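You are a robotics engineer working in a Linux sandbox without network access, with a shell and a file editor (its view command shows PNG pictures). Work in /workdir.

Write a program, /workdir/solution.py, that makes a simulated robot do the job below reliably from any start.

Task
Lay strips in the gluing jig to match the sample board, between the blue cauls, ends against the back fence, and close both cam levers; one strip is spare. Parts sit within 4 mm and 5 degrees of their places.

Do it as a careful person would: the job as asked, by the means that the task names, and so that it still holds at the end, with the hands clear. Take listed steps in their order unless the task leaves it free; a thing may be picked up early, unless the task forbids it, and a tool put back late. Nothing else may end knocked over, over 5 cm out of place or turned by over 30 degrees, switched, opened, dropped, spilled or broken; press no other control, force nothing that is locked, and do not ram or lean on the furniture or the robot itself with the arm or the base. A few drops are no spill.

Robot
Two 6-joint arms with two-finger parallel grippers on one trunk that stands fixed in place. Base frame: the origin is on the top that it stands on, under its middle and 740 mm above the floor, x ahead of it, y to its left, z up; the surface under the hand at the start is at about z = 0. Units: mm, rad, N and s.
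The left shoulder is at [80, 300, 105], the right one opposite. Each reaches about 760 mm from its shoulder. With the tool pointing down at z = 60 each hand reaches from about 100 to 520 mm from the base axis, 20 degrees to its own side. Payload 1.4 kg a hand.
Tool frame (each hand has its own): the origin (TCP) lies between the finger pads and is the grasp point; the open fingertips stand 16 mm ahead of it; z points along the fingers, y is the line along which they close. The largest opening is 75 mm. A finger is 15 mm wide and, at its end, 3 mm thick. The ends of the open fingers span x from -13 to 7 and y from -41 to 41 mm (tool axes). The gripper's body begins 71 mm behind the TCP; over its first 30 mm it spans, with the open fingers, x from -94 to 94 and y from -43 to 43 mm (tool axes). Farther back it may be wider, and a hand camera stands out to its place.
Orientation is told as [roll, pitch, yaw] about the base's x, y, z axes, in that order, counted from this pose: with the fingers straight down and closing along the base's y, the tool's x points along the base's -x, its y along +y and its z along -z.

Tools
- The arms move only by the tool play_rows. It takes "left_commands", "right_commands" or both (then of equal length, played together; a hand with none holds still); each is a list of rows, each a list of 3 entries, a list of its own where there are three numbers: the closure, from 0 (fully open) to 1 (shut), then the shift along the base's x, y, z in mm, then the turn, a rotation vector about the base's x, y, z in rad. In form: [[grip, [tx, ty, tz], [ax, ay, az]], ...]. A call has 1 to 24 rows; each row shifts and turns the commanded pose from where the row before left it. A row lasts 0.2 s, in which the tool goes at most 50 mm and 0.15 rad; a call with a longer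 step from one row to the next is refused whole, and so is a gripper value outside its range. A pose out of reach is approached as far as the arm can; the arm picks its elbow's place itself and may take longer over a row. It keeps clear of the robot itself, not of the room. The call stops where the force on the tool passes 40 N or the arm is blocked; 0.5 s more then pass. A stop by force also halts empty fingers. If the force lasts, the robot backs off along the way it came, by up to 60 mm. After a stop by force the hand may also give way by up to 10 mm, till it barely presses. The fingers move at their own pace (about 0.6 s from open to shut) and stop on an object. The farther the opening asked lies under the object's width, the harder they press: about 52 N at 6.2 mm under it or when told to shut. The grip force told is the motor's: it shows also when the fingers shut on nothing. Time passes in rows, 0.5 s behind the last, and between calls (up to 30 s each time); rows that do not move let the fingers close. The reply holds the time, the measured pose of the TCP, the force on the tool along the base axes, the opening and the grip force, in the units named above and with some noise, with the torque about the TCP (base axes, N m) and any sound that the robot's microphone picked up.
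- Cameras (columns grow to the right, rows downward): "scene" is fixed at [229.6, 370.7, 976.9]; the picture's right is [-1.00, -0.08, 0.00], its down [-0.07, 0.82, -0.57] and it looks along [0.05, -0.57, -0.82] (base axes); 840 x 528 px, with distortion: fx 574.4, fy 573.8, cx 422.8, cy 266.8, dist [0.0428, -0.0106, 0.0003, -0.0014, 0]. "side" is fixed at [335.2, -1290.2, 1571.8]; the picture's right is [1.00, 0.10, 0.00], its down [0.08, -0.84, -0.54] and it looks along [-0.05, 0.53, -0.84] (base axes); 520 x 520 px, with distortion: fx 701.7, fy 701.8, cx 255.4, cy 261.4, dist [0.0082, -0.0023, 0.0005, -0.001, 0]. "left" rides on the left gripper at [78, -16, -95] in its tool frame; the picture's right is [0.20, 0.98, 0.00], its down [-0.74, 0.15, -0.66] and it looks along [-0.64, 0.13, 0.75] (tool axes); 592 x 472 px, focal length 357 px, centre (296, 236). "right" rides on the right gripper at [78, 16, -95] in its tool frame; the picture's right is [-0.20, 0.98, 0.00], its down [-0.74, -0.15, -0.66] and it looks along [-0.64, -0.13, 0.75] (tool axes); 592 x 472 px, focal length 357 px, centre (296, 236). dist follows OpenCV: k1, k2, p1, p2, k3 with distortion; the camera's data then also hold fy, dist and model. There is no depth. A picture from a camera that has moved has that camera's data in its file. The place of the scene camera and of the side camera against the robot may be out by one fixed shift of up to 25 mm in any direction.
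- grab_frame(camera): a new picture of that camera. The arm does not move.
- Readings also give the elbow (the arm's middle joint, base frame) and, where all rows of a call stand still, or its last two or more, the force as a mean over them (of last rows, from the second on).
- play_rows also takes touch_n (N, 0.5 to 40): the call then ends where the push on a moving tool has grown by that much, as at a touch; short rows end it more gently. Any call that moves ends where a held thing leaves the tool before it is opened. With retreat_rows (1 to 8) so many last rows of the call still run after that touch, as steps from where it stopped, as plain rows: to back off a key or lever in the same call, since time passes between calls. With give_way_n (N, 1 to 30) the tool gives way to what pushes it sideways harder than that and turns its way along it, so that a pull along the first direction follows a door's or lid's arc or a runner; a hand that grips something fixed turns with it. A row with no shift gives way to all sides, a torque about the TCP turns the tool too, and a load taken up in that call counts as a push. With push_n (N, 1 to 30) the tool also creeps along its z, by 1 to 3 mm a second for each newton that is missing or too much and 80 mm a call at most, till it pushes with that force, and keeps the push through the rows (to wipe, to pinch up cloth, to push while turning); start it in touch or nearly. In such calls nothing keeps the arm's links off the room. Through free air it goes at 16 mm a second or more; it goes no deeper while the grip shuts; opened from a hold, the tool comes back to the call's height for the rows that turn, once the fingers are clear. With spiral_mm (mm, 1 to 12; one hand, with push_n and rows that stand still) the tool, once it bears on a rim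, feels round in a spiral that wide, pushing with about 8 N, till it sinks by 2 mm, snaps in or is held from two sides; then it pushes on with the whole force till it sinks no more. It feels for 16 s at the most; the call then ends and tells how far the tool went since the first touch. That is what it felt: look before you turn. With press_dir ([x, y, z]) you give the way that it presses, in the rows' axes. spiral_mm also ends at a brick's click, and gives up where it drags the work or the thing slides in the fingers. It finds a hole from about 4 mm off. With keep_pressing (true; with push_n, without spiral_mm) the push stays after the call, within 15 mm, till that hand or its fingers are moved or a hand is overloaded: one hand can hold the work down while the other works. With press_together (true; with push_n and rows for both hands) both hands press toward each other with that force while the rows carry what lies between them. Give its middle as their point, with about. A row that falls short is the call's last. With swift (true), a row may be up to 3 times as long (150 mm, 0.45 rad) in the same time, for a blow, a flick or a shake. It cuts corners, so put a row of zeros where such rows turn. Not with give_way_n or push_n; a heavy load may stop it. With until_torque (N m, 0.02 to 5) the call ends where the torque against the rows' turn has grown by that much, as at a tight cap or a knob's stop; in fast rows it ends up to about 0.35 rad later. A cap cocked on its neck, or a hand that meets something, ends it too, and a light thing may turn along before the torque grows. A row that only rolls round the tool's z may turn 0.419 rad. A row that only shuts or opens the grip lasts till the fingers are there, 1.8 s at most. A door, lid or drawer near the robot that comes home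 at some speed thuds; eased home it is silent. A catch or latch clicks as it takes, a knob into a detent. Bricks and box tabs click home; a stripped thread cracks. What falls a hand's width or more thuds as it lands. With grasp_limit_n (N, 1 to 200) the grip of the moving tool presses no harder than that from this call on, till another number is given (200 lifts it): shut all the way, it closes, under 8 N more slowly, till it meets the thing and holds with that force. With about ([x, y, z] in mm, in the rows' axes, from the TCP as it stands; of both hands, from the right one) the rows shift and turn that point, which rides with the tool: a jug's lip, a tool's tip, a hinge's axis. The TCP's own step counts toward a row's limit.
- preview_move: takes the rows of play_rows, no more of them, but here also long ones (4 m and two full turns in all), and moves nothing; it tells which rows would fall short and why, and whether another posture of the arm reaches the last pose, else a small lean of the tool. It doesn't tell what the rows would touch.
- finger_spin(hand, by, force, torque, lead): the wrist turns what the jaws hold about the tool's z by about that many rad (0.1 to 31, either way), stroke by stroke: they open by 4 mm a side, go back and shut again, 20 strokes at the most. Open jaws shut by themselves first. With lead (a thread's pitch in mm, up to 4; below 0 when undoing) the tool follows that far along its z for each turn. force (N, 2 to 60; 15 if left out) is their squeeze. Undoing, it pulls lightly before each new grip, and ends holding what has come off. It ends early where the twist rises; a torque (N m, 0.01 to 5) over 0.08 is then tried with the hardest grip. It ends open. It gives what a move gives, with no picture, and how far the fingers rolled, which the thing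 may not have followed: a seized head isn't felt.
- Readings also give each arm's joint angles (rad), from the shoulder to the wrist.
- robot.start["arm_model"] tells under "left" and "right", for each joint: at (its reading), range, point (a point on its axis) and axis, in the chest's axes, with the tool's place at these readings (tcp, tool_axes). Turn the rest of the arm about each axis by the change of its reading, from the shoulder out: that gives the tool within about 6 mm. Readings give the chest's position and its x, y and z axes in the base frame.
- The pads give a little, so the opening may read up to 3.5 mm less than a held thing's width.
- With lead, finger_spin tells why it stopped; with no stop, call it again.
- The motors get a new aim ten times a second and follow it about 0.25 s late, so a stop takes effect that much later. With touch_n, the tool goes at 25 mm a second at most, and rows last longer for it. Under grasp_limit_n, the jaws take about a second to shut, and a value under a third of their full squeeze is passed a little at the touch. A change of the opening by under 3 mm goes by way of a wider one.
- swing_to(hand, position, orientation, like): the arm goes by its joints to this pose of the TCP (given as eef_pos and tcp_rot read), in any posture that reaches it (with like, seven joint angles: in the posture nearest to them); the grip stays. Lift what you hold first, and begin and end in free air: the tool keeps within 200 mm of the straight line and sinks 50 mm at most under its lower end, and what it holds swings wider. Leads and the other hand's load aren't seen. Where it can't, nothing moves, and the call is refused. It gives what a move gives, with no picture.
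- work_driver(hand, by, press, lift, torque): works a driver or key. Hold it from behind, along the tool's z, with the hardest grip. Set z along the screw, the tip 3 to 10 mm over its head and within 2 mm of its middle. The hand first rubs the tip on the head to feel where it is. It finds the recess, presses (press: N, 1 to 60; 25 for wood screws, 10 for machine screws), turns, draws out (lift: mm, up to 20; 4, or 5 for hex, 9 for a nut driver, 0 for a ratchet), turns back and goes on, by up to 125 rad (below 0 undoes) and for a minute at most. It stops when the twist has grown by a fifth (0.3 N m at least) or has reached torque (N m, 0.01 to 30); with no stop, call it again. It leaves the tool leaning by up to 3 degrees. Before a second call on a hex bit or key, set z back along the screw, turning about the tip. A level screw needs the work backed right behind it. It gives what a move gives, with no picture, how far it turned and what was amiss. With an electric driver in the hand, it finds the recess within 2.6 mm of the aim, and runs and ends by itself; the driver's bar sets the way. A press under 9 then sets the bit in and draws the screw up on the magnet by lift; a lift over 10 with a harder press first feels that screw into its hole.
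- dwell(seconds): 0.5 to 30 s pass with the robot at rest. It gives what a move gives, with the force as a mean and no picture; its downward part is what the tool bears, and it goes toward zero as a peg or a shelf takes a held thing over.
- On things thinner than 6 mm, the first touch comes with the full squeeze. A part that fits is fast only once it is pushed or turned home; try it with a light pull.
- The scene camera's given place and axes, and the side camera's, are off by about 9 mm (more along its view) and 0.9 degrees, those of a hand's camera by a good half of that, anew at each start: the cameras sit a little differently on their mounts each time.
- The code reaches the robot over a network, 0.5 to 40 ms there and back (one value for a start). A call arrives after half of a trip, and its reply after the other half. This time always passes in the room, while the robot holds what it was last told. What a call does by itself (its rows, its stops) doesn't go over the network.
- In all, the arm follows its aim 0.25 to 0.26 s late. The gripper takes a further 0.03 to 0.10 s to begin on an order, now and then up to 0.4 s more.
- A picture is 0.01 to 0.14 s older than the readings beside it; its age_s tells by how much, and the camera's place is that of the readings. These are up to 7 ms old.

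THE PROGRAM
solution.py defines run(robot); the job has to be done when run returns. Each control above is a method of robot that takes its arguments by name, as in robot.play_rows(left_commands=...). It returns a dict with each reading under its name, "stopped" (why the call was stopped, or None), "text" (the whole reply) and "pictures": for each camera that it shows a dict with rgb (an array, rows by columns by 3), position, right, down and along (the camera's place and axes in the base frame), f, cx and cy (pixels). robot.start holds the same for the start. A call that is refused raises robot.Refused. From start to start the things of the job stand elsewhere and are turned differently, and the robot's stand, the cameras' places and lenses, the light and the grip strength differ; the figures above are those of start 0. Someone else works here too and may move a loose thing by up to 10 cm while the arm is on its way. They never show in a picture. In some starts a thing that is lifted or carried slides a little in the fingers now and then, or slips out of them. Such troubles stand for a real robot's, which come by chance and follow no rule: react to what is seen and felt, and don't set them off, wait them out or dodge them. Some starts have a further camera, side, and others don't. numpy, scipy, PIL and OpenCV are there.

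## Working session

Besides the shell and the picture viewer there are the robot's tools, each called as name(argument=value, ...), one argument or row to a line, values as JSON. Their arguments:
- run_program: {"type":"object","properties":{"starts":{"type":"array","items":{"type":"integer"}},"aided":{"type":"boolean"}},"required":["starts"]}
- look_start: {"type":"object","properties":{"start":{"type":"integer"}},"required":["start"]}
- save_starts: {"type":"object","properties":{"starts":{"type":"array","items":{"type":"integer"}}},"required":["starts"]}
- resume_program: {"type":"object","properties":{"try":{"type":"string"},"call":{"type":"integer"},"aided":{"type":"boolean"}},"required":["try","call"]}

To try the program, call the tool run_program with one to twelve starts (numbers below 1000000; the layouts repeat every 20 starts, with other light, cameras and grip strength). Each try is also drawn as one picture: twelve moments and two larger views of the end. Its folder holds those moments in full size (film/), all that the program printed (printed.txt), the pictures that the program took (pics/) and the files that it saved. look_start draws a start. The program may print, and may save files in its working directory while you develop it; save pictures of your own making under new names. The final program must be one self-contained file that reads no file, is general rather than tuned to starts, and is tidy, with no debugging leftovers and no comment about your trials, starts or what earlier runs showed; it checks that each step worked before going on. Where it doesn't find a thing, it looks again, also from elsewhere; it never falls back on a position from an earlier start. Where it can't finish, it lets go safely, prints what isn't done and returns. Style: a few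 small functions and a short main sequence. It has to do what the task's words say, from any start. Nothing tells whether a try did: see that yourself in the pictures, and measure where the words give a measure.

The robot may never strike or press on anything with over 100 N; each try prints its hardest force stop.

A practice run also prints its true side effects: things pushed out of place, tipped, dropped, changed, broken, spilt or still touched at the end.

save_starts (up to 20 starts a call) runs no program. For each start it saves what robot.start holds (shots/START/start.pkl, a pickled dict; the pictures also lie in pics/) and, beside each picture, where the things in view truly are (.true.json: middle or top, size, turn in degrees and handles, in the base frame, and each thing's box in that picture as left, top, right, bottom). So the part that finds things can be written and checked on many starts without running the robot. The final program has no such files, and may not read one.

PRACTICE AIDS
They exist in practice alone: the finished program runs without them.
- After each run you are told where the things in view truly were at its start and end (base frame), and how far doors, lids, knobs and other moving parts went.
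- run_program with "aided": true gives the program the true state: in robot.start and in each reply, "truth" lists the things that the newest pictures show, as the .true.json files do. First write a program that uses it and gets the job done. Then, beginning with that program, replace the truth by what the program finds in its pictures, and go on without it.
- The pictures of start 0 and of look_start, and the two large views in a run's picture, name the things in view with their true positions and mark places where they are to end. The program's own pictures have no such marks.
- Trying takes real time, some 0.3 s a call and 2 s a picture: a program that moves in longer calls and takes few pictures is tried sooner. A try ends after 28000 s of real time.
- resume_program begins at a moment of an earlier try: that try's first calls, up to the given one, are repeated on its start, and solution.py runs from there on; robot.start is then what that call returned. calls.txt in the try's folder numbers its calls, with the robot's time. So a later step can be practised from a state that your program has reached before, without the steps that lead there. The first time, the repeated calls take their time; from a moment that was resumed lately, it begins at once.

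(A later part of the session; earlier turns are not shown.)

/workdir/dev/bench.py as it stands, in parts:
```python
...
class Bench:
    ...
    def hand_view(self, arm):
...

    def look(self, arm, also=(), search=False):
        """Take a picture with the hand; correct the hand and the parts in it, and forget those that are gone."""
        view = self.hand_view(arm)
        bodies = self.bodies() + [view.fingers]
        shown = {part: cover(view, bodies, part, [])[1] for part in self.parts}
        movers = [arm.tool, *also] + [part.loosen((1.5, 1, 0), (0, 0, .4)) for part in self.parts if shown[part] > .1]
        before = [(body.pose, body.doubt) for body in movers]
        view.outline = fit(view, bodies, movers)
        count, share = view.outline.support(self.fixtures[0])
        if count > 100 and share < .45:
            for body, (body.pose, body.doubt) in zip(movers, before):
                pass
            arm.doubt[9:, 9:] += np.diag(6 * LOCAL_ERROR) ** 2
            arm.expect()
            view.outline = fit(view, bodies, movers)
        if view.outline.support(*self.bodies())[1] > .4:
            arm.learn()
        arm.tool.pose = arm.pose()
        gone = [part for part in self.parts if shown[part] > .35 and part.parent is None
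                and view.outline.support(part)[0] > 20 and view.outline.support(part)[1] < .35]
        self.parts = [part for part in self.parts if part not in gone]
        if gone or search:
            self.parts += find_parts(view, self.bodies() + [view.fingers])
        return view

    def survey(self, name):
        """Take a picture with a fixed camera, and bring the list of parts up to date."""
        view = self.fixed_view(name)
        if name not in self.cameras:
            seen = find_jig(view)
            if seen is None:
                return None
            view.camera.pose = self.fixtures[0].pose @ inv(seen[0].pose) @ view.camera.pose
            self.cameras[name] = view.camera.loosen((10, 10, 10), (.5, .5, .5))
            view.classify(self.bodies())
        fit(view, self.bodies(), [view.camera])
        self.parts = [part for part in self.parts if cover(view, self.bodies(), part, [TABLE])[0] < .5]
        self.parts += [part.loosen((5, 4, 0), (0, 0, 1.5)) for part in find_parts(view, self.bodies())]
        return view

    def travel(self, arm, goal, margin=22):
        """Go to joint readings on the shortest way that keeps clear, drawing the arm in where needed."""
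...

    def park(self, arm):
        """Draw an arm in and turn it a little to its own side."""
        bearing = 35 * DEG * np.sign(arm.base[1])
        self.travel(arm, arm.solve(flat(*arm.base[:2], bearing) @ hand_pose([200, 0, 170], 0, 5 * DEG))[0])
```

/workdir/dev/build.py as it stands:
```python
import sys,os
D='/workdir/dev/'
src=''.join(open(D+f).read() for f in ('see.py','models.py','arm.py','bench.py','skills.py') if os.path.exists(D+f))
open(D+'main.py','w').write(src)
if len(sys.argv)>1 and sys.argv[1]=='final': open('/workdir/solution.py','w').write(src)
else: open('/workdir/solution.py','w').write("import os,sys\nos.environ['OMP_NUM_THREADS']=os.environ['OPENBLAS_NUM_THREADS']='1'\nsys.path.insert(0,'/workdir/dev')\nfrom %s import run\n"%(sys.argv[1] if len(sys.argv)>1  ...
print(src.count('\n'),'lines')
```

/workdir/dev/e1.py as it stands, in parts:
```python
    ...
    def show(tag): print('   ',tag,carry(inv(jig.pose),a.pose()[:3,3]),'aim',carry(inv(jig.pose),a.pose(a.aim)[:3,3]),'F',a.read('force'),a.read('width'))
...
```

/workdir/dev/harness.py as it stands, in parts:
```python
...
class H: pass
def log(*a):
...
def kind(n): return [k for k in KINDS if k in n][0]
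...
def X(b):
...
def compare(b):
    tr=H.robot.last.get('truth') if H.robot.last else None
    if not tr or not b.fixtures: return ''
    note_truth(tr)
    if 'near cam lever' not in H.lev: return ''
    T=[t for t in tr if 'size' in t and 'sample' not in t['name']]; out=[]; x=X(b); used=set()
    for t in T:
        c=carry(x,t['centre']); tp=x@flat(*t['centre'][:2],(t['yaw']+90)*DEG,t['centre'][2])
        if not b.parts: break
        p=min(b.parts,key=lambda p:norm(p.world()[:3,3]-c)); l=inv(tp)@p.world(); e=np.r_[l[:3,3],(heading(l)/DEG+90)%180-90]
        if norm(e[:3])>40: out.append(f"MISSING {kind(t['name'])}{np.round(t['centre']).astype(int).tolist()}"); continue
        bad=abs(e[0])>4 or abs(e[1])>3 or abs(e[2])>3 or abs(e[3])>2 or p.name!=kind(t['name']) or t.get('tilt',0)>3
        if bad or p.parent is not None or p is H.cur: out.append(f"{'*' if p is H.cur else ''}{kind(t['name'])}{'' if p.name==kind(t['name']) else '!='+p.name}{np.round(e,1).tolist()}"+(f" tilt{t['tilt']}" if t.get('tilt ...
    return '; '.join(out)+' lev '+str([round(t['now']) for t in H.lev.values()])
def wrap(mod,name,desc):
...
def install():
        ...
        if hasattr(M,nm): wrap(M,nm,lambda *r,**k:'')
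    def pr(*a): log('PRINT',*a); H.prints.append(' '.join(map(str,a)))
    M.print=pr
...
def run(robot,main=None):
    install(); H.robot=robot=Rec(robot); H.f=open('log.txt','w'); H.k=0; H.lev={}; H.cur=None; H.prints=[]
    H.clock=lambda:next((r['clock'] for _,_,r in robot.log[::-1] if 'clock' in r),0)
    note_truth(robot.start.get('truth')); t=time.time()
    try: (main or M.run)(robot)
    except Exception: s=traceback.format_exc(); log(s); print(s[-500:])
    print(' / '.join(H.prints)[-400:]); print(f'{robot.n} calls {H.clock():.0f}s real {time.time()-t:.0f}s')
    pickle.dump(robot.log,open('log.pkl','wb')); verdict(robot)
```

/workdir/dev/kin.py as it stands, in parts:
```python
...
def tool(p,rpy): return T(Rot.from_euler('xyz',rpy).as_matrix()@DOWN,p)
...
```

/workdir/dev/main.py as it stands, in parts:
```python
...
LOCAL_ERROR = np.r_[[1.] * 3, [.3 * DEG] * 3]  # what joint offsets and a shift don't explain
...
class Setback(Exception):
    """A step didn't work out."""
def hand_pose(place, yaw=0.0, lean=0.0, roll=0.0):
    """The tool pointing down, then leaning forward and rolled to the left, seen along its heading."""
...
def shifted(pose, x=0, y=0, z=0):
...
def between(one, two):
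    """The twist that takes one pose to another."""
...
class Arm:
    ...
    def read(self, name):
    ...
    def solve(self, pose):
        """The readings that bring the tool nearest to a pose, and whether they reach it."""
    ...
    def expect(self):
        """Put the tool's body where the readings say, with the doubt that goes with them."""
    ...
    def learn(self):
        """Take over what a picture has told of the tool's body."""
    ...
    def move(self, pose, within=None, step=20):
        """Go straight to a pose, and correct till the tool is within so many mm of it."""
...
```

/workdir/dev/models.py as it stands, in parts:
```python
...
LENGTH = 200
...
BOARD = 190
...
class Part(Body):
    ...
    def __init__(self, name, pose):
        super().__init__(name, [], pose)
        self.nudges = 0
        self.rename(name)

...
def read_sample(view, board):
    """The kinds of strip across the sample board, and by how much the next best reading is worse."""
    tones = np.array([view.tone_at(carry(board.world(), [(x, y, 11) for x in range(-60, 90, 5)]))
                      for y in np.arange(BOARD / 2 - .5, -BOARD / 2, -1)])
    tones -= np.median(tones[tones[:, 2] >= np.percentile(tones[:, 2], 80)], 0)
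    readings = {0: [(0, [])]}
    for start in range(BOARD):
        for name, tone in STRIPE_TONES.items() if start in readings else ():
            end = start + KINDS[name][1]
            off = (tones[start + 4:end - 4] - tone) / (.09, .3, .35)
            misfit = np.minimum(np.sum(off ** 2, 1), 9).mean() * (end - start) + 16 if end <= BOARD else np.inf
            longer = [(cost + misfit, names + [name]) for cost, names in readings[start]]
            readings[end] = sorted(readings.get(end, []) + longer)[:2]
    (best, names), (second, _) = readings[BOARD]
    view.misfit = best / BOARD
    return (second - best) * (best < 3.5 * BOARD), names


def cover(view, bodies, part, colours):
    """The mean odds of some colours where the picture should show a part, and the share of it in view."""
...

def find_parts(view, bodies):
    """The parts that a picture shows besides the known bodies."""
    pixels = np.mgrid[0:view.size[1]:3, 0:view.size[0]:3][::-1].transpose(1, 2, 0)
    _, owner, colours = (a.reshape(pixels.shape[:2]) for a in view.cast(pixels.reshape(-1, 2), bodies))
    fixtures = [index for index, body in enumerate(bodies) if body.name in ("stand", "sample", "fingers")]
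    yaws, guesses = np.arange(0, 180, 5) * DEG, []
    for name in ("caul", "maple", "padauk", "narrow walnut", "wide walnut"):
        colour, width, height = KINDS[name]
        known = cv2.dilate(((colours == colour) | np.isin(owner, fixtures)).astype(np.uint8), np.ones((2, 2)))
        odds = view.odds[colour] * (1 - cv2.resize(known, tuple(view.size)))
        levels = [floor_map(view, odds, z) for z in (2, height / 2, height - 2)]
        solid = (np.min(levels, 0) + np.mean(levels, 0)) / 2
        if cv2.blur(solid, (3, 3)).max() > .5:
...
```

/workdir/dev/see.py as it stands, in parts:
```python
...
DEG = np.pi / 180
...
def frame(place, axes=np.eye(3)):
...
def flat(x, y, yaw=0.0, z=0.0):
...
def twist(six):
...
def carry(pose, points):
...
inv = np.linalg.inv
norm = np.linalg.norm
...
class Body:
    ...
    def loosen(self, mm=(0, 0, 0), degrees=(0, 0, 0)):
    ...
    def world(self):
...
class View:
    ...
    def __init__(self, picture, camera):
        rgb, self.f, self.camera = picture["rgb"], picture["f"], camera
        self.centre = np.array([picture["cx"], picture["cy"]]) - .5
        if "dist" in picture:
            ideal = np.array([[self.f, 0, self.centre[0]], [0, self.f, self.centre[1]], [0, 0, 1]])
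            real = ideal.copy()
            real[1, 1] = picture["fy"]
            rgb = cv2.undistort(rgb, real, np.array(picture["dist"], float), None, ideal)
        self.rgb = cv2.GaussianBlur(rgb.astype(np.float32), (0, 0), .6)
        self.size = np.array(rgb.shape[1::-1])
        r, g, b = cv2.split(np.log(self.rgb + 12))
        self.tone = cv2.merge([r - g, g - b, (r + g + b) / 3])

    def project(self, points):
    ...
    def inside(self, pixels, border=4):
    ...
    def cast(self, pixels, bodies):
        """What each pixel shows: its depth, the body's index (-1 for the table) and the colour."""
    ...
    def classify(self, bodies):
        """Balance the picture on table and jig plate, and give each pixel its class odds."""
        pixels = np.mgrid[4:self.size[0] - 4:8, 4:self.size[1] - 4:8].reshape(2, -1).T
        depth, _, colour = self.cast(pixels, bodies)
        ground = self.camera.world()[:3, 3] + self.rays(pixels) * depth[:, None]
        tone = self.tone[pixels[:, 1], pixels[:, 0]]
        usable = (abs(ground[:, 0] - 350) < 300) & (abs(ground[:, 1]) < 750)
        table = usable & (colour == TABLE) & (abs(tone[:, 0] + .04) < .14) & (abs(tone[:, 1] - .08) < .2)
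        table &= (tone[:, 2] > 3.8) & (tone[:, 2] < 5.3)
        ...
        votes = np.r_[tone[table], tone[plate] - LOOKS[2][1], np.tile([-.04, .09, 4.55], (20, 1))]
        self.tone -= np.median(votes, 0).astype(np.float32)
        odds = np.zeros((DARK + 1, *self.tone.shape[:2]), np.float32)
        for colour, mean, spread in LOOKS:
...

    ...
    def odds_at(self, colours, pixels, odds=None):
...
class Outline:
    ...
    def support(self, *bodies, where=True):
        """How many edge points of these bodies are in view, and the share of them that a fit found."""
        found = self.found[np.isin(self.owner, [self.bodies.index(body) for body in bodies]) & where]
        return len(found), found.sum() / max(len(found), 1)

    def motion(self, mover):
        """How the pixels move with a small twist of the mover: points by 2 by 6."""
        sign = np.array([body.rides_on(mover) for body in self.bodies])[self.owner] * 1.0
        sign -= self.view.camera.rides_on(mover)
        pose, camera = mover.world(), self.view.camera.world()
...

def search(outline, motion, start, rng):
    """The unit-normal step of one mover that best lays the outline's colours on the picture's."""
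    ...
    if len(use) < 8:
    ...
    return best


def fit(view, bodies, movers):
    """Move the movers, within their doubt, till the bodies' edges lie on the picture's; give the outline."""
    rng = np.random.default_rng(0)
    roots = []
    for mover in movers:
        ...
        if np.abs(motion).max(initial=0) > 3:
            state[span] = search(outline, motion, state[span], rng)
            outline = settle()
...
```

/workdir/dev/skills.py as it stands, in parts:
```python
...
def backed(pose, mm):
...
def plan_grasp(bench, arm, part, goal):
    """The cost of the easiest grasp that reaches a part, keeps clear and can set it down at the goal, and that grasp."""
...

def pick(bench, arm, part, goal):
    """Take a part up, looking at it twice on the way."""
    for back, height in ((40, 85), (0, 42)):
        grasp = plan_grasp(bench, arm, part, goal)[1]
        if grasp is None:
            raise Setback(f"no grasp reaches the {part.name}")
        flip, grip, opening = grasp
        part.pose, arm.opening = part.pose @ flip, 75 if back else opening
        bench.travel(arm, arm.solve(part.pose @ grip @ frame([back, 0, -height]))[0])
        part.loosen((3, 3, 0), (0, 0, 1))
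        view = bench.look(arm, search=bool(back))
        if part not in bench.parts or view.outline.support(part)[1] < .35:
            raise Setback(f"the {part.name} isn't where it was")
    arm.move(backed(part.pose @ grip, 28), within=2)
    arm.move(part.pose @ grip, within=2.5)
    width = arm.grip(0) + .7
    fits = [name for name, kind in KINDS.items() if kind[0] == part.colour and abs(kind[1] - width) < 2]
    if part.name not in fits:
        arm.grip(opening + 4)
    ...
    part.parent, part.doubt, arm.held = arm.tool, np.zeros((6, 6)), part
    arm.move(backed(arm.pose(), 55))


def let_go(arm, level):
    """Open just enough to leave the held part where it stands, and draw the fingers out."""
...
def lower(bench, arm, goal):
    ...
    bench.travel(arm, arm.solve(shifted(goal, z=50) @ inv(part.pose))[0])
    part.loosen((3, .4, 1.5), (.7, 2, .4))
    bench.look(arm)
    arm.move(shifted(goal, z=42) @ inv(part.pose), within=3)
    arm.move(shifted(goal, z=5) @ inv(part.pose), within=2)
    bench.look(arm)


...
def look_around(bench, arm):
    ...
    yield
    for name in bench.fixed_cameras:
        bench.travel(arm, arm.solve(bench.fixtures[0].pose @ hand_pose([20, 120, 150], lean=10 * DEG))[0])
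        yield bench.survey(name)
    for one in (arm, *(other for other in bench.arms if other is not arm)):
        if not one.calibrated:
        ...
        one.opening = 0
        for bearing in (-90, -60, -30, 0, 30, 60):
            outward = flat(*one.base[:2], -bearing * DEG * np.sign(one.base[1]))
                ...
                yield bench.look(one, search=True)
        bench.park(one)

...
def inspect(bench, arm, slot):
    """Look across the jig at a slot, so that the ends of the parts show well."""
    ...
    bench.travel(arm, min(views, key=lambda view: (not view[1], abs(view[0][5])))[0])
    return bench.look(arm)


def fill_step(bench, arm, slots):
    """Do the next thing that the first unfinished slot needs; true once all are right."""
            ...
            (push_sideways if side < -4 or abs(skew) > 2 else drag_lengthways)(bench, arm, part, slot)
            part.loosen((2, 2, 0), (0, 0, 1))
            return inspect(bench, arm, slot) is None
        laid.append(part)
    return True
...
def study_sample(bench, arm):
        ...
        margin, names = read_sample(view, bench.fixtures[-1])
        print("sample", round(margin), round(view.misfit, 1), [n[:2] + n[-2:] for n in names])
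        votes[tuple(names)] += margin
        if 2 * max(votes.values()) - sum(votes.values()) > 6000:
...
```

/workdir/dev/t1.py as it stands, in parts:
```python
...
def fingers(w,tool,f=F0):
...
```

View /workdir/view/a.png

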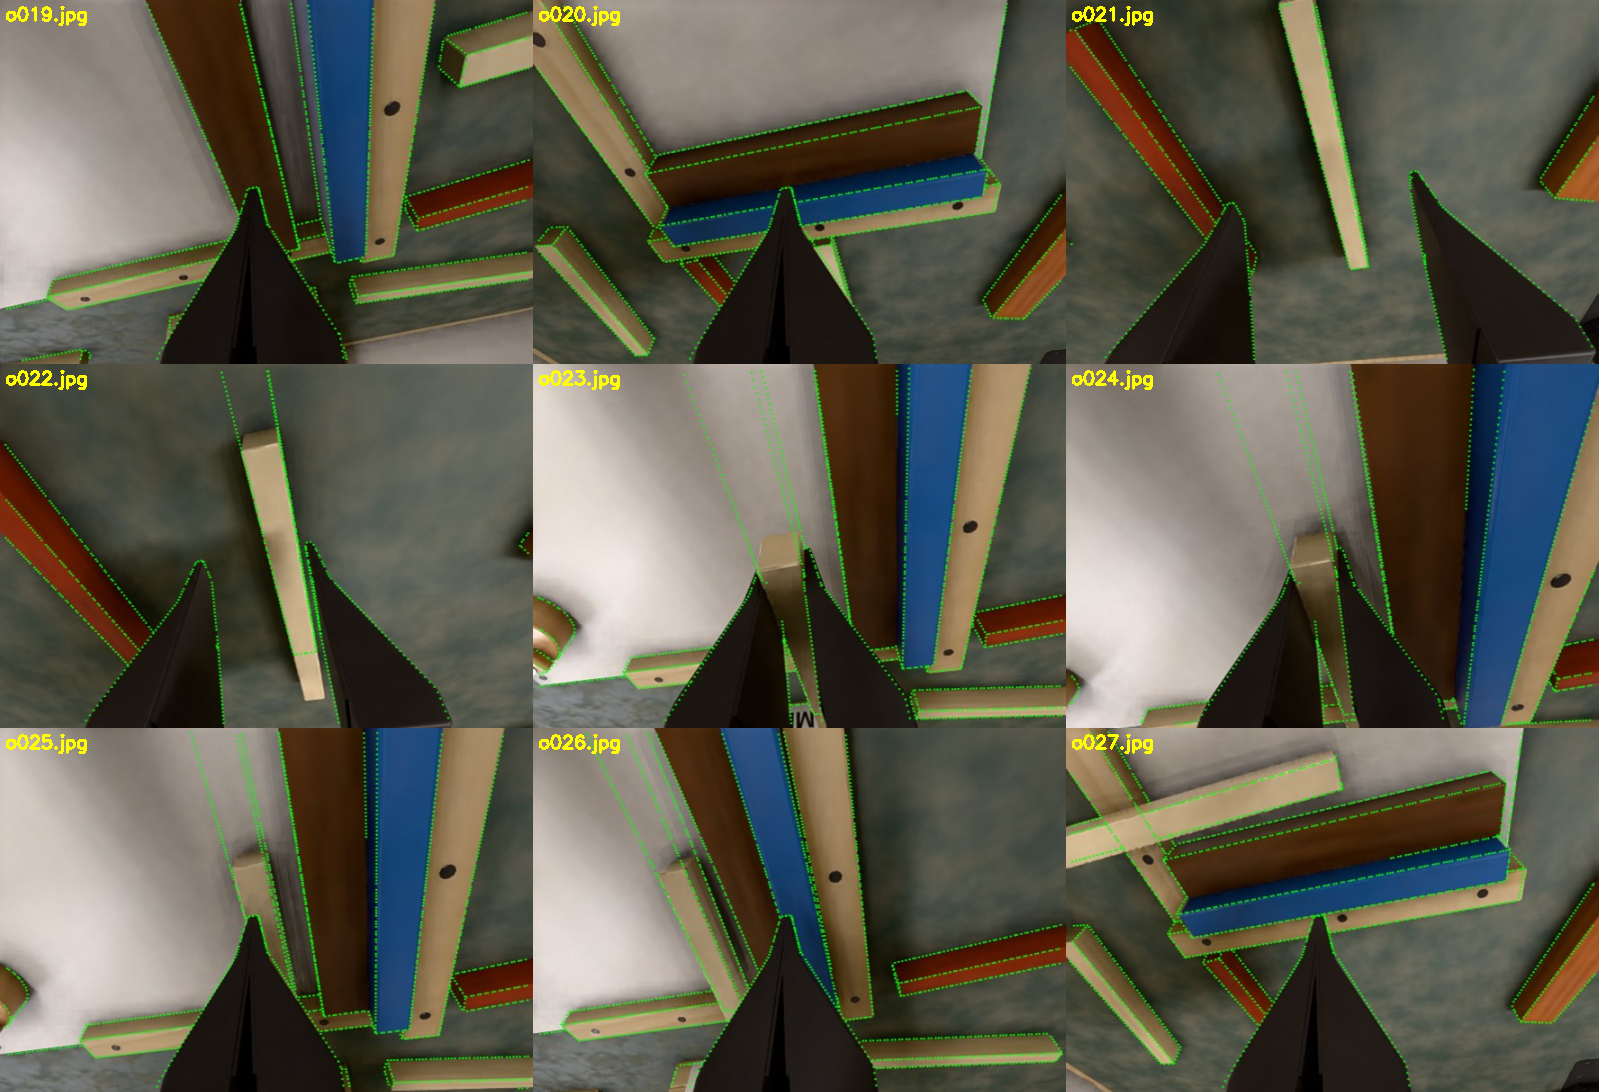

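```bash
cd /workdir/dev && python3 - <<'EOF'
s=open('see.py').read()
s=s.replace("""        self.tone = cv2.merge([r - g, g - b, (r + g + b) / 3])
""","""        self.raw_tone = cv2.merge([r - g, g - b, (r + g + b) / 3])
""")
s=s.replace("tone = self.tone[pixels[:, 1], pixels[:, 0]]","tone = self.raw_tone[pixels[:, 1], pixels[:, 0]]")
s=s.replace("self.tone -= np.median(votes, 0).astype(np.float32)","self.tone = self.raw_tone - np.median(votes, 0).astype(np.float32)")
a=s.index('def search(outline'); b=s.index('def fit(view')
s=s[:a]+'''def climb(merit, start):
    """The best of ever closer random tries; merit(tries, stage) is weighed against a unit normal about zero."""
    rng = np.random.default_rng(0)
    mean, spread, best = start, 1.4 * np.eye(len(start)), start
    for stage, count in enumerate((1500, 500, 400, 300, 300)):
        tries = np.r_[[best], mean + rng.normal(size=(count, len(start))) @ spread.T]
        elite = tries[np.argsort(.5 * np.sum(tries ** 2, 1) - merit(tries, stage))[:25]]
        best, mean = elite[0], (elite[0] + elite.mean(0)) / 2
        spread = np.linalg.cholesky(np.cov(elite.T) * 1.5 + 1e-4 * np.eye(len(start)))
    return best


def match_colours(outline, motion, start):
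    """The step of one mover that best lays the outline's colours on the picture's."""
    use = np.flatnonzero((outline.colours[0] != outline.colours[1]) & (np.abs(motion).sum((1, 2)) > 0))
    use = use[::len(use) // 400 + 1]

    def merit(tries, stage):
        at = outline.pixels[use] + np.einsum("nik,tk->tni", motion[use], tries - start, optimize=True)
        one, two = (outline.view.odds_at(colours[use], at + way * max(6 - stage, 2.5) * outline.normals[use])
                    for way, colours in zip((-1, 1), outline.colours))
        return (one + two + 2 * one * two).sum(1) * 20 / max(len(use), 60)

    return climb(merit, start) if len(use) > 7 else start


'''+s[b:]
s=s.replace("""    rng = np.random.default_rng(0)
    roots = []""","    roots = []").replace("search(outline, motion, state[span], rng)","match_colours(outline, motion, state[span])")
s=s.replace("""        return len(found), found.sum() / max(len(found), 1)
""","""        return len(found), found.sum() / max(len(found), 1)

    def merit(self, body):
        count, share = self.support(body)
        return count * (share - .5)
""")
open('see.py','w').write(s)

s=open('models.py').read()
s=s.replace("        self.nudges = 0\n","        self.nudges, self.seated = 0, False\n")
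s=s.replace('''def find_parts(view, bodies):
    """The parts that a picture shows besides the known bodies."""
    pixels = np.mgrid[0:view.size[1]:3, 0:view.size[0]:3][::-1].transpose(1, 2, 0)
    _, owner, colours = (a.reshape(pixels.shape[:2]) for a in view.cast(pixels.reshape(-1, 2), bodies))
''','''def backdrop(view, bodies):
    """Maps of the depth, the body and the colour that every third pixel should show."""
    pixels = np.mgrid[1:view.size[1]:3, 1:view.size[0]:3][::-1].transpose(1, 2, 0)
    return [values.reshape(pixels.shape[:2]) for values in view.cast(pixels.reshape(-1, 2), bodies)]


def best_cover(view, bodies, part, spread):
    """The twist, of about this spread, after which a part covers most of its colour that the bodies leave open."""
    depth, _, colours = backdrop(view, bodies)
    odds = view.odds[:, 1::3, 1::3]
    gain = odds[part.colour] - np.take_along_axis(odds, colours[None], 0)[0]
    size = np.array([LENGTH, part.width, part.height])
    grids = [np.mgrid[-.5:.5:2j, -.25:.25:2j, -.25:.25:2j], np.mgrid[-.48:.48:25j, -.5:.5:2j, -.33:.33:3j],
             np.mgrid[-.48:.48:25j, -.33:.33:3j, -.5:.5:2j]]
    points = np.vstack([grid.reshape(3, -1).T for grid in grids])
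    patches = np.sign(points) * (abs(points) > .49) * size.prod() / size / [4, 75, 75]
    start = inv(view.camera.world()) @ part.world()

    def merit(tries, _):
        axes = (start[:3, :3] @ Rotation.from_rotvec(tries[:, 3:] * spread[3:]).as_matrix()).transpose(0, 2, 1)
        seen = points * size @ axes + carry(start, tries[:, :3] * spread[:3])[:, None]
        far = np.maximum(seen[..., 2], 20)
        pixels = view.f * seen[..., :2] / far[..., None] + view.centre
        x, y = (np.clip(pixels[..., i] / 3, 0, gain.shape[1 - i] - 1).astype(int) for i in (0, 1))
        area = np.maximum(-np.sum(patches @ axes * seen, 2), 0) * start[2, 3] ** 2 / far ** 3
        return np.sum(area * gain[y, x] * view.inside(pixels) * (far < depth[y, x] + 4), 1) / 40

    return climb(merit, np.zeros(6)) * spread


def relocate(view, bodies, part, mm, degrees):
    """Look for a part farther afield than a fit does, and move it if its edges show better there."""
    spread = np.r_[mm, np.multiply(degrees, DEG)]
    step = best_cover(view, [body for body in bodies if body is not part], part, spread)
    if norm(step * [1, 1, 1, 20, 100, 100]) < 5:
        return False
    old = fit(view, bodies, [part]).merit(part), part.pose, part.doubt
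    part.pose, part.doubt = part.pose @ twist(step), np.diag((spread / 4) ** 2)
    if fit(view, bodies, [part]).merit(part) > old[0] + 3:
        return True
    _, part.pose, part.doubt = old
    return False


def find_parts(view, bodies):
    """The parts that a picture shows besides the known bodies."""
    _, owner, colours = backdrop(view, bodies)
''')
s=s.replace("    view.misfit = best / BOARD\n","")
open('models.py','w').write(s)

s=open('bench.py').read()
a=s.index('    def look(self'); b=s.index('    def survey')
s=s[:a]+'''    def look(self, arm, at=None, also=(), search=False):
        """Take a picture with the hand; correct the hand and the parts in it, and forget those that are gone."""
        view = self.hand_view(arm)
        bodies = self.bodies() + [view.fingers]
        shown = {part: cover(view, bodies, part, [])[1] for part in self.parts}
        loose = [part.loosen((1.5, 1, 0), (0, 0, .4)) for part in self.parts if shown[part] > .1 and not part.seated]
        movers = [arm.tool, *also, *loose]
        before = [(body.pose, body.doubt) for body in movers]

        def fit_anew(but=None):
            for body, (pose, doubt) in zip(movers, before):
                if body is not but:
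                    body.pose, body.doubt = pose, doubt
            return fit(view, bodies, movers)

        view.outline = fit_anew()
        count, share = view.outline.support(self.fixtures[0])
        if count > 100 and share < .45:
            arm.doubt[9:, 9:] += np.diag(6 * LOCAL_ERROR) ** 2
            arm.tool.pose = before[0][0]
            arm.expect()
            before[0] = arm.tool.pose, arm.tool.doubt
            view.outline = fit_anew()
        if at and relocate(view, bodies, at, *(((35, 0, 5), (0, 8, 0)) if at is arm.held else ((35, 12, 0), (0, 0, 4)))):
            view.outline = fit_anew(but=at)
        if view.outline.support(*self.bodies())[1] > .4:
            arm.learn()
        arm.tool.pose = arm.pose()
        gone = [part for part in self.parts if shown[part] > .35 and part.parent is None
                and view.outline.support(part)[0] > 20 and view.outline.support(part)[1] < .35]
        self.parts = [part for part in self.parts if part not in gone]
        if gone or search:
            self.parts += find_parts(view, self.bodies() + [view.fingers])
        return view

'''+s[b:]
open('bench.py','w').write(s)

s=open('skills.py').read()
s=s.replace('''    for back, height in ((40, 85), (0, 42)):
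        grasp = plan_grasp(bench, arm, part, goal)[1]
        if grasp is None:
            raise Setback(f"no grasp reaches the {part.name}")
        flip, grip, opening = grasp
        part.pose, arm.opening = part.pose @ flip, 75 if back else opening
        bench.travel(arm, arm.solve(part.pose @ grip @ frame([back, 0, -height]))[0])
        part.loosen((3, 3, 0), (0, 0, 1))
        view = bench.look(arm, search=bool(back))
        if part not in bench.parts or view.outline.support(part)[1] < .35:
            raise Setback(f"the {part.name} isn't where it was")
''','''    part.seated = False
    for back, height in ((40, 85), (0, 42), (0, 42), (0, 42)):
        grasp = plan_grasp(bench, arm, part, goal)[1]
        if grasp is None:
            raise Setback(f"no grasp reaches the {part.name}")
        flip, grip, opening = grasp
        part.pose, arm.opening = part.pose @ flip, 75 if back else opening
        bench.travel(arm, arm.solve(part.pose @ grip @ frame([back, 0, -height]))[0])
        planned = part.loosen((3, 3, 0), (0, 0, 1)).pose
        view = bench.look(arm, at=part, search=bool(back))
        if part not in bench.parts or view.outline.support(part)[1] < .35:
            raise Setback(f"the {part.name} isn't where it was")
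        if not back and norm(between(planned, part.pose) * [.5, 1, 1, 20, 100, 100]) < 6:
            break
''')
s=s.replace('''    arm.move(backed(arm.pose(), 55))

''','''    arm.move(backed(arm.pose(), 55))
    check_hold(bench, arm)

''')
s=s.replace('''def pick(bench''','''def check_hold(bench, arm):
    """See how the held part sits in the fingers."""
    bench.look(arm, at=arm.held.loosen((3, .4, 1.5), (.7, 2, .4)))


def pick(bench''')
s=s.replace('''    part.loosen((3, .4, 1.5), (.7, 2, .4))
    bench.look(arm)
    arm.move(shifted(goal, z=42) @ inv(part.pose), within=3)
    arm.move(shifted(goal, z=5) @ inv(part.pose), within=2)
    bench.look(arm)
''','''    check_hold(bench, arm)
    arm.move(shifted(goal, z=42) @ inv(part.pose), within=3)
    arm.move(shifted(goal, z=5) @ inv(part.pose), within=2)
    bench.look(arm, at=part)
''')
s=s.replace('''    arm.grip(0)
    bench.look(arm)
''','''    arm.grip(0)
    bench.look(arm, at=part)
''')
s=s.replace('''    for name in bench.fixed_cameras:
        bench.travel(arm, arm.solve(bench.fixtures[0].pose @ hand_pose([20, 120, 150], lean=10 * DEG))[0])
        yield bench.survey(name)
''','''    for bearing in (-60, 50):
        bench.park(arm, bearing)
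        yield from map(bench.survey, bench.fixed_cameras)
''')
s=s.replace('''    return bench.look(arm)


def fill_step''','''    bench.look(arm, also=[part.loosen((2, 1.5, 0), (0, 0, .5)) for part in bench.parts if part.seated])


def fill_step''')
s=s.replace('''            part.loosen((2, 2, 0), (0, 0, 1))
            return inspect(bench, arm, slot) is None
''','''            part.seated = True
            inspect(bench, arm, slot)
            return False
''')
s=s.replace('''        print("sample", round(margin), round(view.misfit, 1), [n[:2] + n[-2:] for n in names])
''','').replace("> 6000","> 60")
open('skills.py','w').write(s)
s=open('bench.py').read()
s=s.replace('''    def park(self, arm):
        """Draw an arm in and turn it a little to its own side."""
        bearing = 35 * DEG * np.sign(arm.base[1])
        self.travel(arm, arm.solve(flat(*arm.base[:2], bearing) @ hand_pose([200, 0, 170], 0, 5 * DEG))[0])
''','''    def park(self, arm, bearing=35, out=200):
        """Raise a hand so many degrees to the arm's own side and so far out."""
        outward = flat(*arm.base[:2], bearing * DEG * np.sign(arm.base[1]))
        self.travel(arm, arm.solve(outward @ hand_pose([out, 0, 175], 0, 7 * DEG))[0])
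''')
open('bench.py','w').write(s)
s=open('skills.py').read()
a=s.index("        for bearing in (-90, -60"); b=s.index("        bench.park(one)")
s=s[:a]+'''        for bearing in (90, 60, 30, 0, -30, -60) if one is arm else (0, -30, -60):
            bench.park(one, bearing, 260)
            yield bench.look(one, search=True)
'''+s[b:]
open('skills.py','w').write(s)
s=open('harness.py').read()
s=s.replace('''out.append(f"MISSING {kind(t['name'])}{np.round(t['centre']).astype(int).tolist()}"); continue''','''miss.append(f"{kind(t['name'])[:6]}{np.round(t['centre']).astype(int).tolist()}".replace(' ','')); continue''').replace("out=[]; x=X(b)","out=[]; miss=[]; x=X(b)")
s=s.replace("""    return '; '.join(out)+' lev '+str([round(t['now']) for t in H.lev.values()])""","""    lv=[round(t['now']) for t in H.lev.values()]; new=[m for m in miss if m not in H.miss]; H.miss+=new
    return '; '.join(out).replace(', ',',')+(' lev '+str(lv) if any(lv) else '')+(' MISS '+' '.join(new) if new else '')""").replace("H.prints=[]","H.prints=[]; H.miss=[]")
s=s.replace("""        if bad or p.parent is not None or p is H.cur:""","""        bad=bad and (p.seated or norm(e[:3])>8 or p.name!=kind(t['name']) or t.get('tilt',0)>3)
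        if bad or p.parent is not None or p is H.cur:""")
s=s.replace("""    def pr(*a)""","""    rl=M.relocate
    def relocate(v,b,p,*a,**k):
        o=p.pose; r=rl(v,b,p,*a,**k)
        if r: log('RELOC',p.name,np.round(between(o,p.pose)*[1,1,1,57,57,57]))
        return r
    M.relocate=relocate
    def pr(*a)""")
open('harness.py','w').write(s)
EOF
python3 build.py; cp ../runs/015_start0/pics/*.json /dev/null 2>&1; ls ../runs/015_start0/pics | head -5
```

```text
1272 lines
cp: target '/dev/null': Not a directory
000_left.json
000_left.png
000_right.json
000_right.png
000_scene.json
```

run_program(
  starts=[0,1,2,6],
  aided=true,
)

```text
start 0: the program ran to its end; ended at 902 s after 607 calls; force stops 0; side effects: gj strip4 is still touched; picture: runs/016_start0/film.png
truly, at the start (base frame, mm): blue caul middle [277.0, 19.0, 20.0], turned -5.0 degrees; wide walnut strip middle [279.0, -656.0, 11.0], turned 2.0 degrees; narrow maple strip middle [341.0, 13.0, 11.0], turned 2.0 degrees; narrow padauk strip middle [381.0, -635.0, 11.0], turned 179.0 degrees; narrow maple strip middle [584.0, -38.0, 11.0], turned -8.0 degrees; wide cherry strip middle [150.0, -34.0, 11.0], turned -16.0 degrees; narrow maple strip middle [117.0, -522.0, 11.0], turned 35.0 degrees; narrow padauk strip middle [450.0, 7.0, 11.0], turned 7.0 degrees; narrow maple strip middle [603.0, -562.0, 11.0], turned -3.0 degrees; wide walnut strip middle [392.0, 36.0, 11.0], turned 4.0 degrees; blue caul middle [427.0, -627.0, 20.0], turned 1.0 degrees; narrow walnut strip middle [335.0, -625.0, 11.0], turned 1.0 degrees; near cam lever middle [279.0, -430.0, 31.0], turned to 0.0 degrees (shut 0.0, open 100.0); far cam lever middle [389.0, -430.0, 31.0], turned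 to 0.0 degrees (shut 0.0, open 100.0)
truly, at the end (base frame, mm): blue caul middle [340.0, -150.0, 32.0], turned -90.0 degrees; wide walnut strip middle [279.0, -656.0, 11.0], turned 2.0 degrees; narrow maple strip middle [339.0, -198.0, 23.0], turned -90.0 degrees; narrow padauk strip middle [381.0, -635.0, 11.0], turned 179.0 degrees; narrow maple strip middle [310.0, -297.0, 93.0], turned -90.0 degrees; wide cherry strip middle [340.0, -255.0, 23.0], turned -90.0 degrees; narrow maple strip middle [117.0, -522.0, 11.0], turned 35.0 degrees; narrow padauk strip middle [340.0, -214.0, 23.0], turned -90.0 degrees; narrow maple strip middle [340.0, -230.0, 23.0], turned -90.0 degrees; wide walnut strip middle [340.0, -175.0, 23.0], turned -90.0 degrees; blue caul middle [427.0, -627.0, 20.0], turned 1.0 degrees; near cam lever middle [279.0, -430.0, 31.0], turned to 0.0 degrees (shut 0.0, open 100.0); far cam lever middle [389.0, -430.0, 31.0], turned to 0.0 degrees (shut 0.0, open 100.0); narrow walnut strip middle [335.0, -625.0, 11.0], turned 1.0 degrees; striped sample board middle [653.0, -255.0, 125.0], turned -90.0 degrees
truly, parts that move: near cam lever turns from 0 (shut) to 100 (open) degrees: 0 at the start, 0 to 0 on the way, 0 at the end; far cam lever turns from 0 (shut) to 100 (open) degrees: 0 at the start, 0 to 0 on the way, 0 at the end
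rm: out of reach / setback: the right arm: out of reach / setback: the right arm: out of reach / setback: the right arm: out of reach / setback: the right arm: out of reach / setback: the right arm: out of reach / setback: the right arm: out of reach / setback: the right arm: out of reach / setback: the right arm: out of reach / setback: the right arm: out of reach / not done: the jig isn't filled
605 calls 902s real 1486s
VERDICT FAIL 0,0 0,0 -1,0 0,0 0,0 0,0 0,50 0,82 -30,15,z70 0,160 0,210 [0, 0]

start 1: the program ran to its end; ended at 1041 s after 561 calls; force stops 1, the hardest at 40 N; side effects: none; picture: runs/016_start1/film.png
truly, at the start (base frame, mm): blue caul middle [244.0, 59.0, 20.0], turned 21.0 degrees; wide walnut strip middle [286.0, -557.0, 11.0], turned -2.0 degrees; narrow maple strip middle [327.0, 78.0, 11.0], turned -6.0 degrees; narrow padauk strip middle [398.0, -590.0, 11.0], turned -3.0 degrees; narrow maple strip middle [512.0, 104.0, 11.0], turned -2.0 degrees; wide cherry strip middle [115.0, -56.0, 11.0], turned 2.0 degrees; narrow maple strip middle [144.0, -509.0, 11.0], turned -163.0 degrees; narrow padauk strip middle [452.0, 60.0, 11.0], turned 5.0 degrees; narrow maple strip middle [611.0, -457.0, 11.0], turned 3.0 degrees; wide walnut strip middle [383.0, 69.0, 11.0], turned 3.0 degrees; blue caul middle [457.0, -617.0, 20.0], turned -3.0 degrees; narrow walnut strip middle [335.0, -575.0, 11.0], turned 1.0 degrees; near cam lever middle [279.0, -380.0, 31.0], turned to 0.0 degrees (shut 0.0, open 100.0); far cam lever middle [389.0, -380.0, 31.0], turned to 0.0 degrees (shut 0.0, open 100.0)
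truly, at the end (base frame, mm): blue caul middle [340.0, -100.0, 32.0], turned -90.0 degrees; wide walnut strip middle [340.0, -125.0, 23.0], turned 90.0 degrees; narrow maple strip middle [340.0, -148.0, 23.0], turned -90.0 degrees; narrow padauk strip middle [340.0, -164.0, 23.0], turned 90.0 degrees; narrow maple strip middle [340.0, -262.0, 23.0], turned -90.0 degrees; wide cherry strip middle [340.0, -205.0, 23.0], turned -90.0 degrees; narrow maple strip middle [340.0, -180.0, 23.0], turned -90.0 degrees; narrow padauk strip middle [340.0, -246.0, 23.0], turned -90.0 degrees; narrow maple strip middle [340.0, -230.0, 23.0], turned -90.0 degrees; wide walnut strip middle [340.0, -285.0, 23.0], turned -90.0 degrees; blue caul middle [340.0, -310.0, 32.0], turned 90.0 degrees; near cam lever middle [275.0, -354.0, 31.0], turned to 100.0 degrees (shut 0.0, open 100.0); far cam lever middle [385.0, -354.0, 31.0], turned to 100.0 degrees (shut 0.0, open 100.0); narrow walnut strip middle [335.0, -575.0, 11.0], turned 1.0 degrees
truly, parts that move: near cam lever turns from 0 (shut) to 100 (open) degrees: 0 at the start, 0 to 100 on the way, 100 at the end; far cam lever turns from 0 (shut) to 100 (open) degrees: 0 at the start, 0 to 100 on the way, 100 at the end
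46838 / -101 -100 64 [ 5.3 -1.1  1.2] 0.1 / -111 -110 63 [ 5.3 -0.8  1.8] 0.1 / -121 -122 62 [ 5.4 -2.2  0.7] 0.1 / -131 -130 64 [ 5.1 -2.8  1.5] 0.1 / -141 -141 62 [ 4.9 -2.7  1.4] 0.1 / -151 -147 63 [ 5.2 -2.6  0.5] 0.1 / -161 -159 62 [ 3.1 -4.5  1.9] 0.1 / -171 -168 61 [ 5.3 -2.9  1.5] 0.1 / -181 -171 61 [ 3.8 -6.8  0.8] 0.1 / -191 -171 61 [ 4.2 -8.3  1.7] 0.1 / lever -181.74433016532052 / done
559 calls 1040s real 1543s
VERDICT OK 0,0 0,0 0,0 0,0 0,0 0,0 0,0 0,0 0,0 0,0 0,0 [100, 100]

start 2: the program ran to its end; ended at 1167 s after 453 calls; force stops 0; side effects: none; picture: runs/016_start2/film.png
truly, at the start (base frame, mm): blue caul middle [257.0, 196.0, 20.0], turned -4.0 degrees; wide walnut strip middle [272.0, -460.0, 11.0], turned -2.0 degrees; narrow maple strip middle [310.0, 213.0, 11.0], turned -7.0 degrees; narrow padauk strip middle [384.0, -501.0, 11.0], turned 7.0 degrees; narrow maple strip middle [572.0, 262.0, 11.0], turned -163.0 degrees; wide cherry strip middle [167.0, 63.0, 11.0], turned -9.0 degrees; narrow maple strip middle [166.0, -447.0, 11.0], turned -31.0 degrees; narrow padauk strip middle [439.0, 172.0, 11.0], turned 0.0 degrees; narrow maple strip middle [599.0, -331.0, 11.0], turned -6.0 degrees; wide walnut strip middle [387.0, 188.0, 11.0], turned 1.0 degrees; blue caul middle [451.0, -525.0, 20.0], turned -5.0 degrees; narrow walnut strip middle [335.0, -475.0, 11.0], turned 1.0 degrees; near cam lever middle [279.0, -280.0, 31.0], turned to 0.0 degrees (shut 0.0, open 100.0); far cam lever middle [389.0, -280.0, 31.0], turned to 0.0 degrees (shut 0.0, open 100.0)
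truly, at the end (base frame, mm): blue caul middle [257.0, 196.0, 20.0], turned -4.0 degrees; wide walnut strip middle [340.0, -25.0, 23.0], turned -90.0 degrees; narrow maple strip middle [340.0, -130.0, 23.0], turned -90.0 degrees; narrow padauk strip middle [340.0, -64.0, 23.0], turned 90.0 degrees; narrow maple strip middle [340.0, -162.0, 23.0], turned -90.0 degrees; wide cherry strip middle [340.0, -105.0, 23.0], turned -90.0 degrees; narrow maple strip middle [340.0, -48.0, 23.0], turned -90.0 degrees; narrow padauk strip middle [340.0, -146.0, 23.0], turned -90.0 degrees; narrow maple strip middle [340.0, -80.0, 23.0], turned 90.0 degrees; wide walnut strip middle [323.0, -204.0, 23.0], turned -91.0 degrees; blue caul middle [340.0, 0.0, 32.0], turned -90.0 degrees; near cam lever middle [279.0, -280.0, 31.0], turned to 0.0 degrees (shut 0.0, open 100.0); narrow walnut strip middle [335.0, -475.0, 11.0], turned 1.0 degrees; far cam lever middle [389.0, -280.0, 31.0], turned to 0.0 degrees (shut 0.0, open 100.0)
truly, parts that move: near cam lever turns from 0 (shut) to 100 (open) degrees: 0 at the start, 0 to 0 on the way, 0 at the end; far cam lever turns from 0 (shut) to 100 (open) degrees: 0 at the start, 0 to 0 on the way, 0 at the end
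setback: the right arm: stopped in row 3 (right hand): the held thing left the tool; the commanded pose is now the measured one / not done: no wide walnut was found within reach
451 calls 1167s real 1862s
VERDICT FAIL 0,0 0,0 0,0 0,0 0,0 0,0 0,0 0,0 0,0 -17,-19,a-1 0,210 [0, 0]

start 6: the program ran to its end; ended at 1152 s after 559 calls; force stops 1, the hardest at 40 N; side effects: none; picture: runs/016_start6/film.png
truly, at the start (base frame, mm): blue caul middle [253.0, 607.0, 20.0], turned -21.0 degrees; wide walnut strip middle [284.0, -64.0, 11.0], turned 2.0 degrees; narrow maple strip middle [341.0, 588.0, 11.0], turned -4.0 degrees; narrow padauk strip middle [398.0, -73.0, 11.0], turned -10.0 degrees; narrow maple strip middle [545.0, 549.0, 11.0], turned -4.0 degrees; wide cherry strip middle [106.0, 525.0, 11.0], turned -31.0 degrees; narrow maple strip middle [182.0, 18.0, 11.0], turned 29.0 degrees; narrow padauk strip middle [461.0, 610.0, 11.0], turned 2.0 degrees; narrow maple strip middle [634.0, -22.0, 11.0], turned 10.0 degrees; wide walnut strip middle [396.0, 601.0, 11.0], turned 3.0 degrees; blue caul middle [552.0, 27.0, 20.0], turned 7.0 degrees; narrow walnut strip middle [335.0, -75.0, 11.0], turned 1.0 degrees; far cam lever middle [389.0, 120.0, 31.0], turned to 0.0 degrees (shut 0.0, open 100.0); near cam lever middle [279.0, 120.0, 31.0], turned to 0.0 degrees (shut 0.0, open 100.0)
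truly, at the end (base frame, mm): blue caul middle [253.0, 607.0, 20.0], turned -21.0 degrees; wide walnut strip middle [284.0, -64.0, 11.0], turned 2.0 degrees; narrow maple strip middle [340.0, 352.0, 23.0], turned -90.0 degrees; narrow padauk strip middle [340.0, 254.0, 23.0], turned 90.0 degrees; narrow maple strip middle [339.0, 238.0, 23.0], turned 90.0 degrees; wide cherry strip middle [339.0, 295.0, 23.0], turned -90.0 degrees; narrow maple strip middle [340.0, 320.0, 23.0], turned 90.0 degrees; narrow padauk strip middle [340.0, 336.0, 23.0], turned -90.0 degrees; narrow maple strip middle [340.0, 270.0, 23.0], turned 90.0 degrees; wide walnut strip middle [340.0, 375.0, 23.0], turned -90.0 degrees; blue caul middle [340.0, 400.0, 32.0], turned 90.0 degrees; near cam lever middle [279.0, 120.0, 31.0], turned to 0.0 degrees (shut 0.0, open 100.0); far cam lever middle [389.0, 120.0, 31.0], turned to 0.0 degrees (shut 0.0, open 100.0); narrow walnut strip middle [335.0, -75.0, 11.0], turned 1.0 degrees
truly, parts that move: far cam lever turns from 0 (shut) to 100 (open) degrees: 0 at the start, 0 to 0 on the way, 0 at the end; near cam lever turns from 0 (shut) to 100 (open) degrees: 0 at the start, 0 to 0 on the way, 0 at the end
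he left arm: out of reach / setback: the left arm: out of reach / setback: the left arm: out of reach / setback: the left arm: out of reach / setback: the left arm: out of reach / setback: the left arm: out of reach / setback: the left arm: out of reach / setback: the left arm: out of reach / setback: the left arm: out of reach / setback: the left arm: out of reach / not done: the jig isn't filled
557 calls 1152s real 1816s
VERDICT FAIL 0,0 0,0 0,0 0,0 0,0 -1,0 0,0 0,0 -1,0 0,160 0,210 [0, 0]
```

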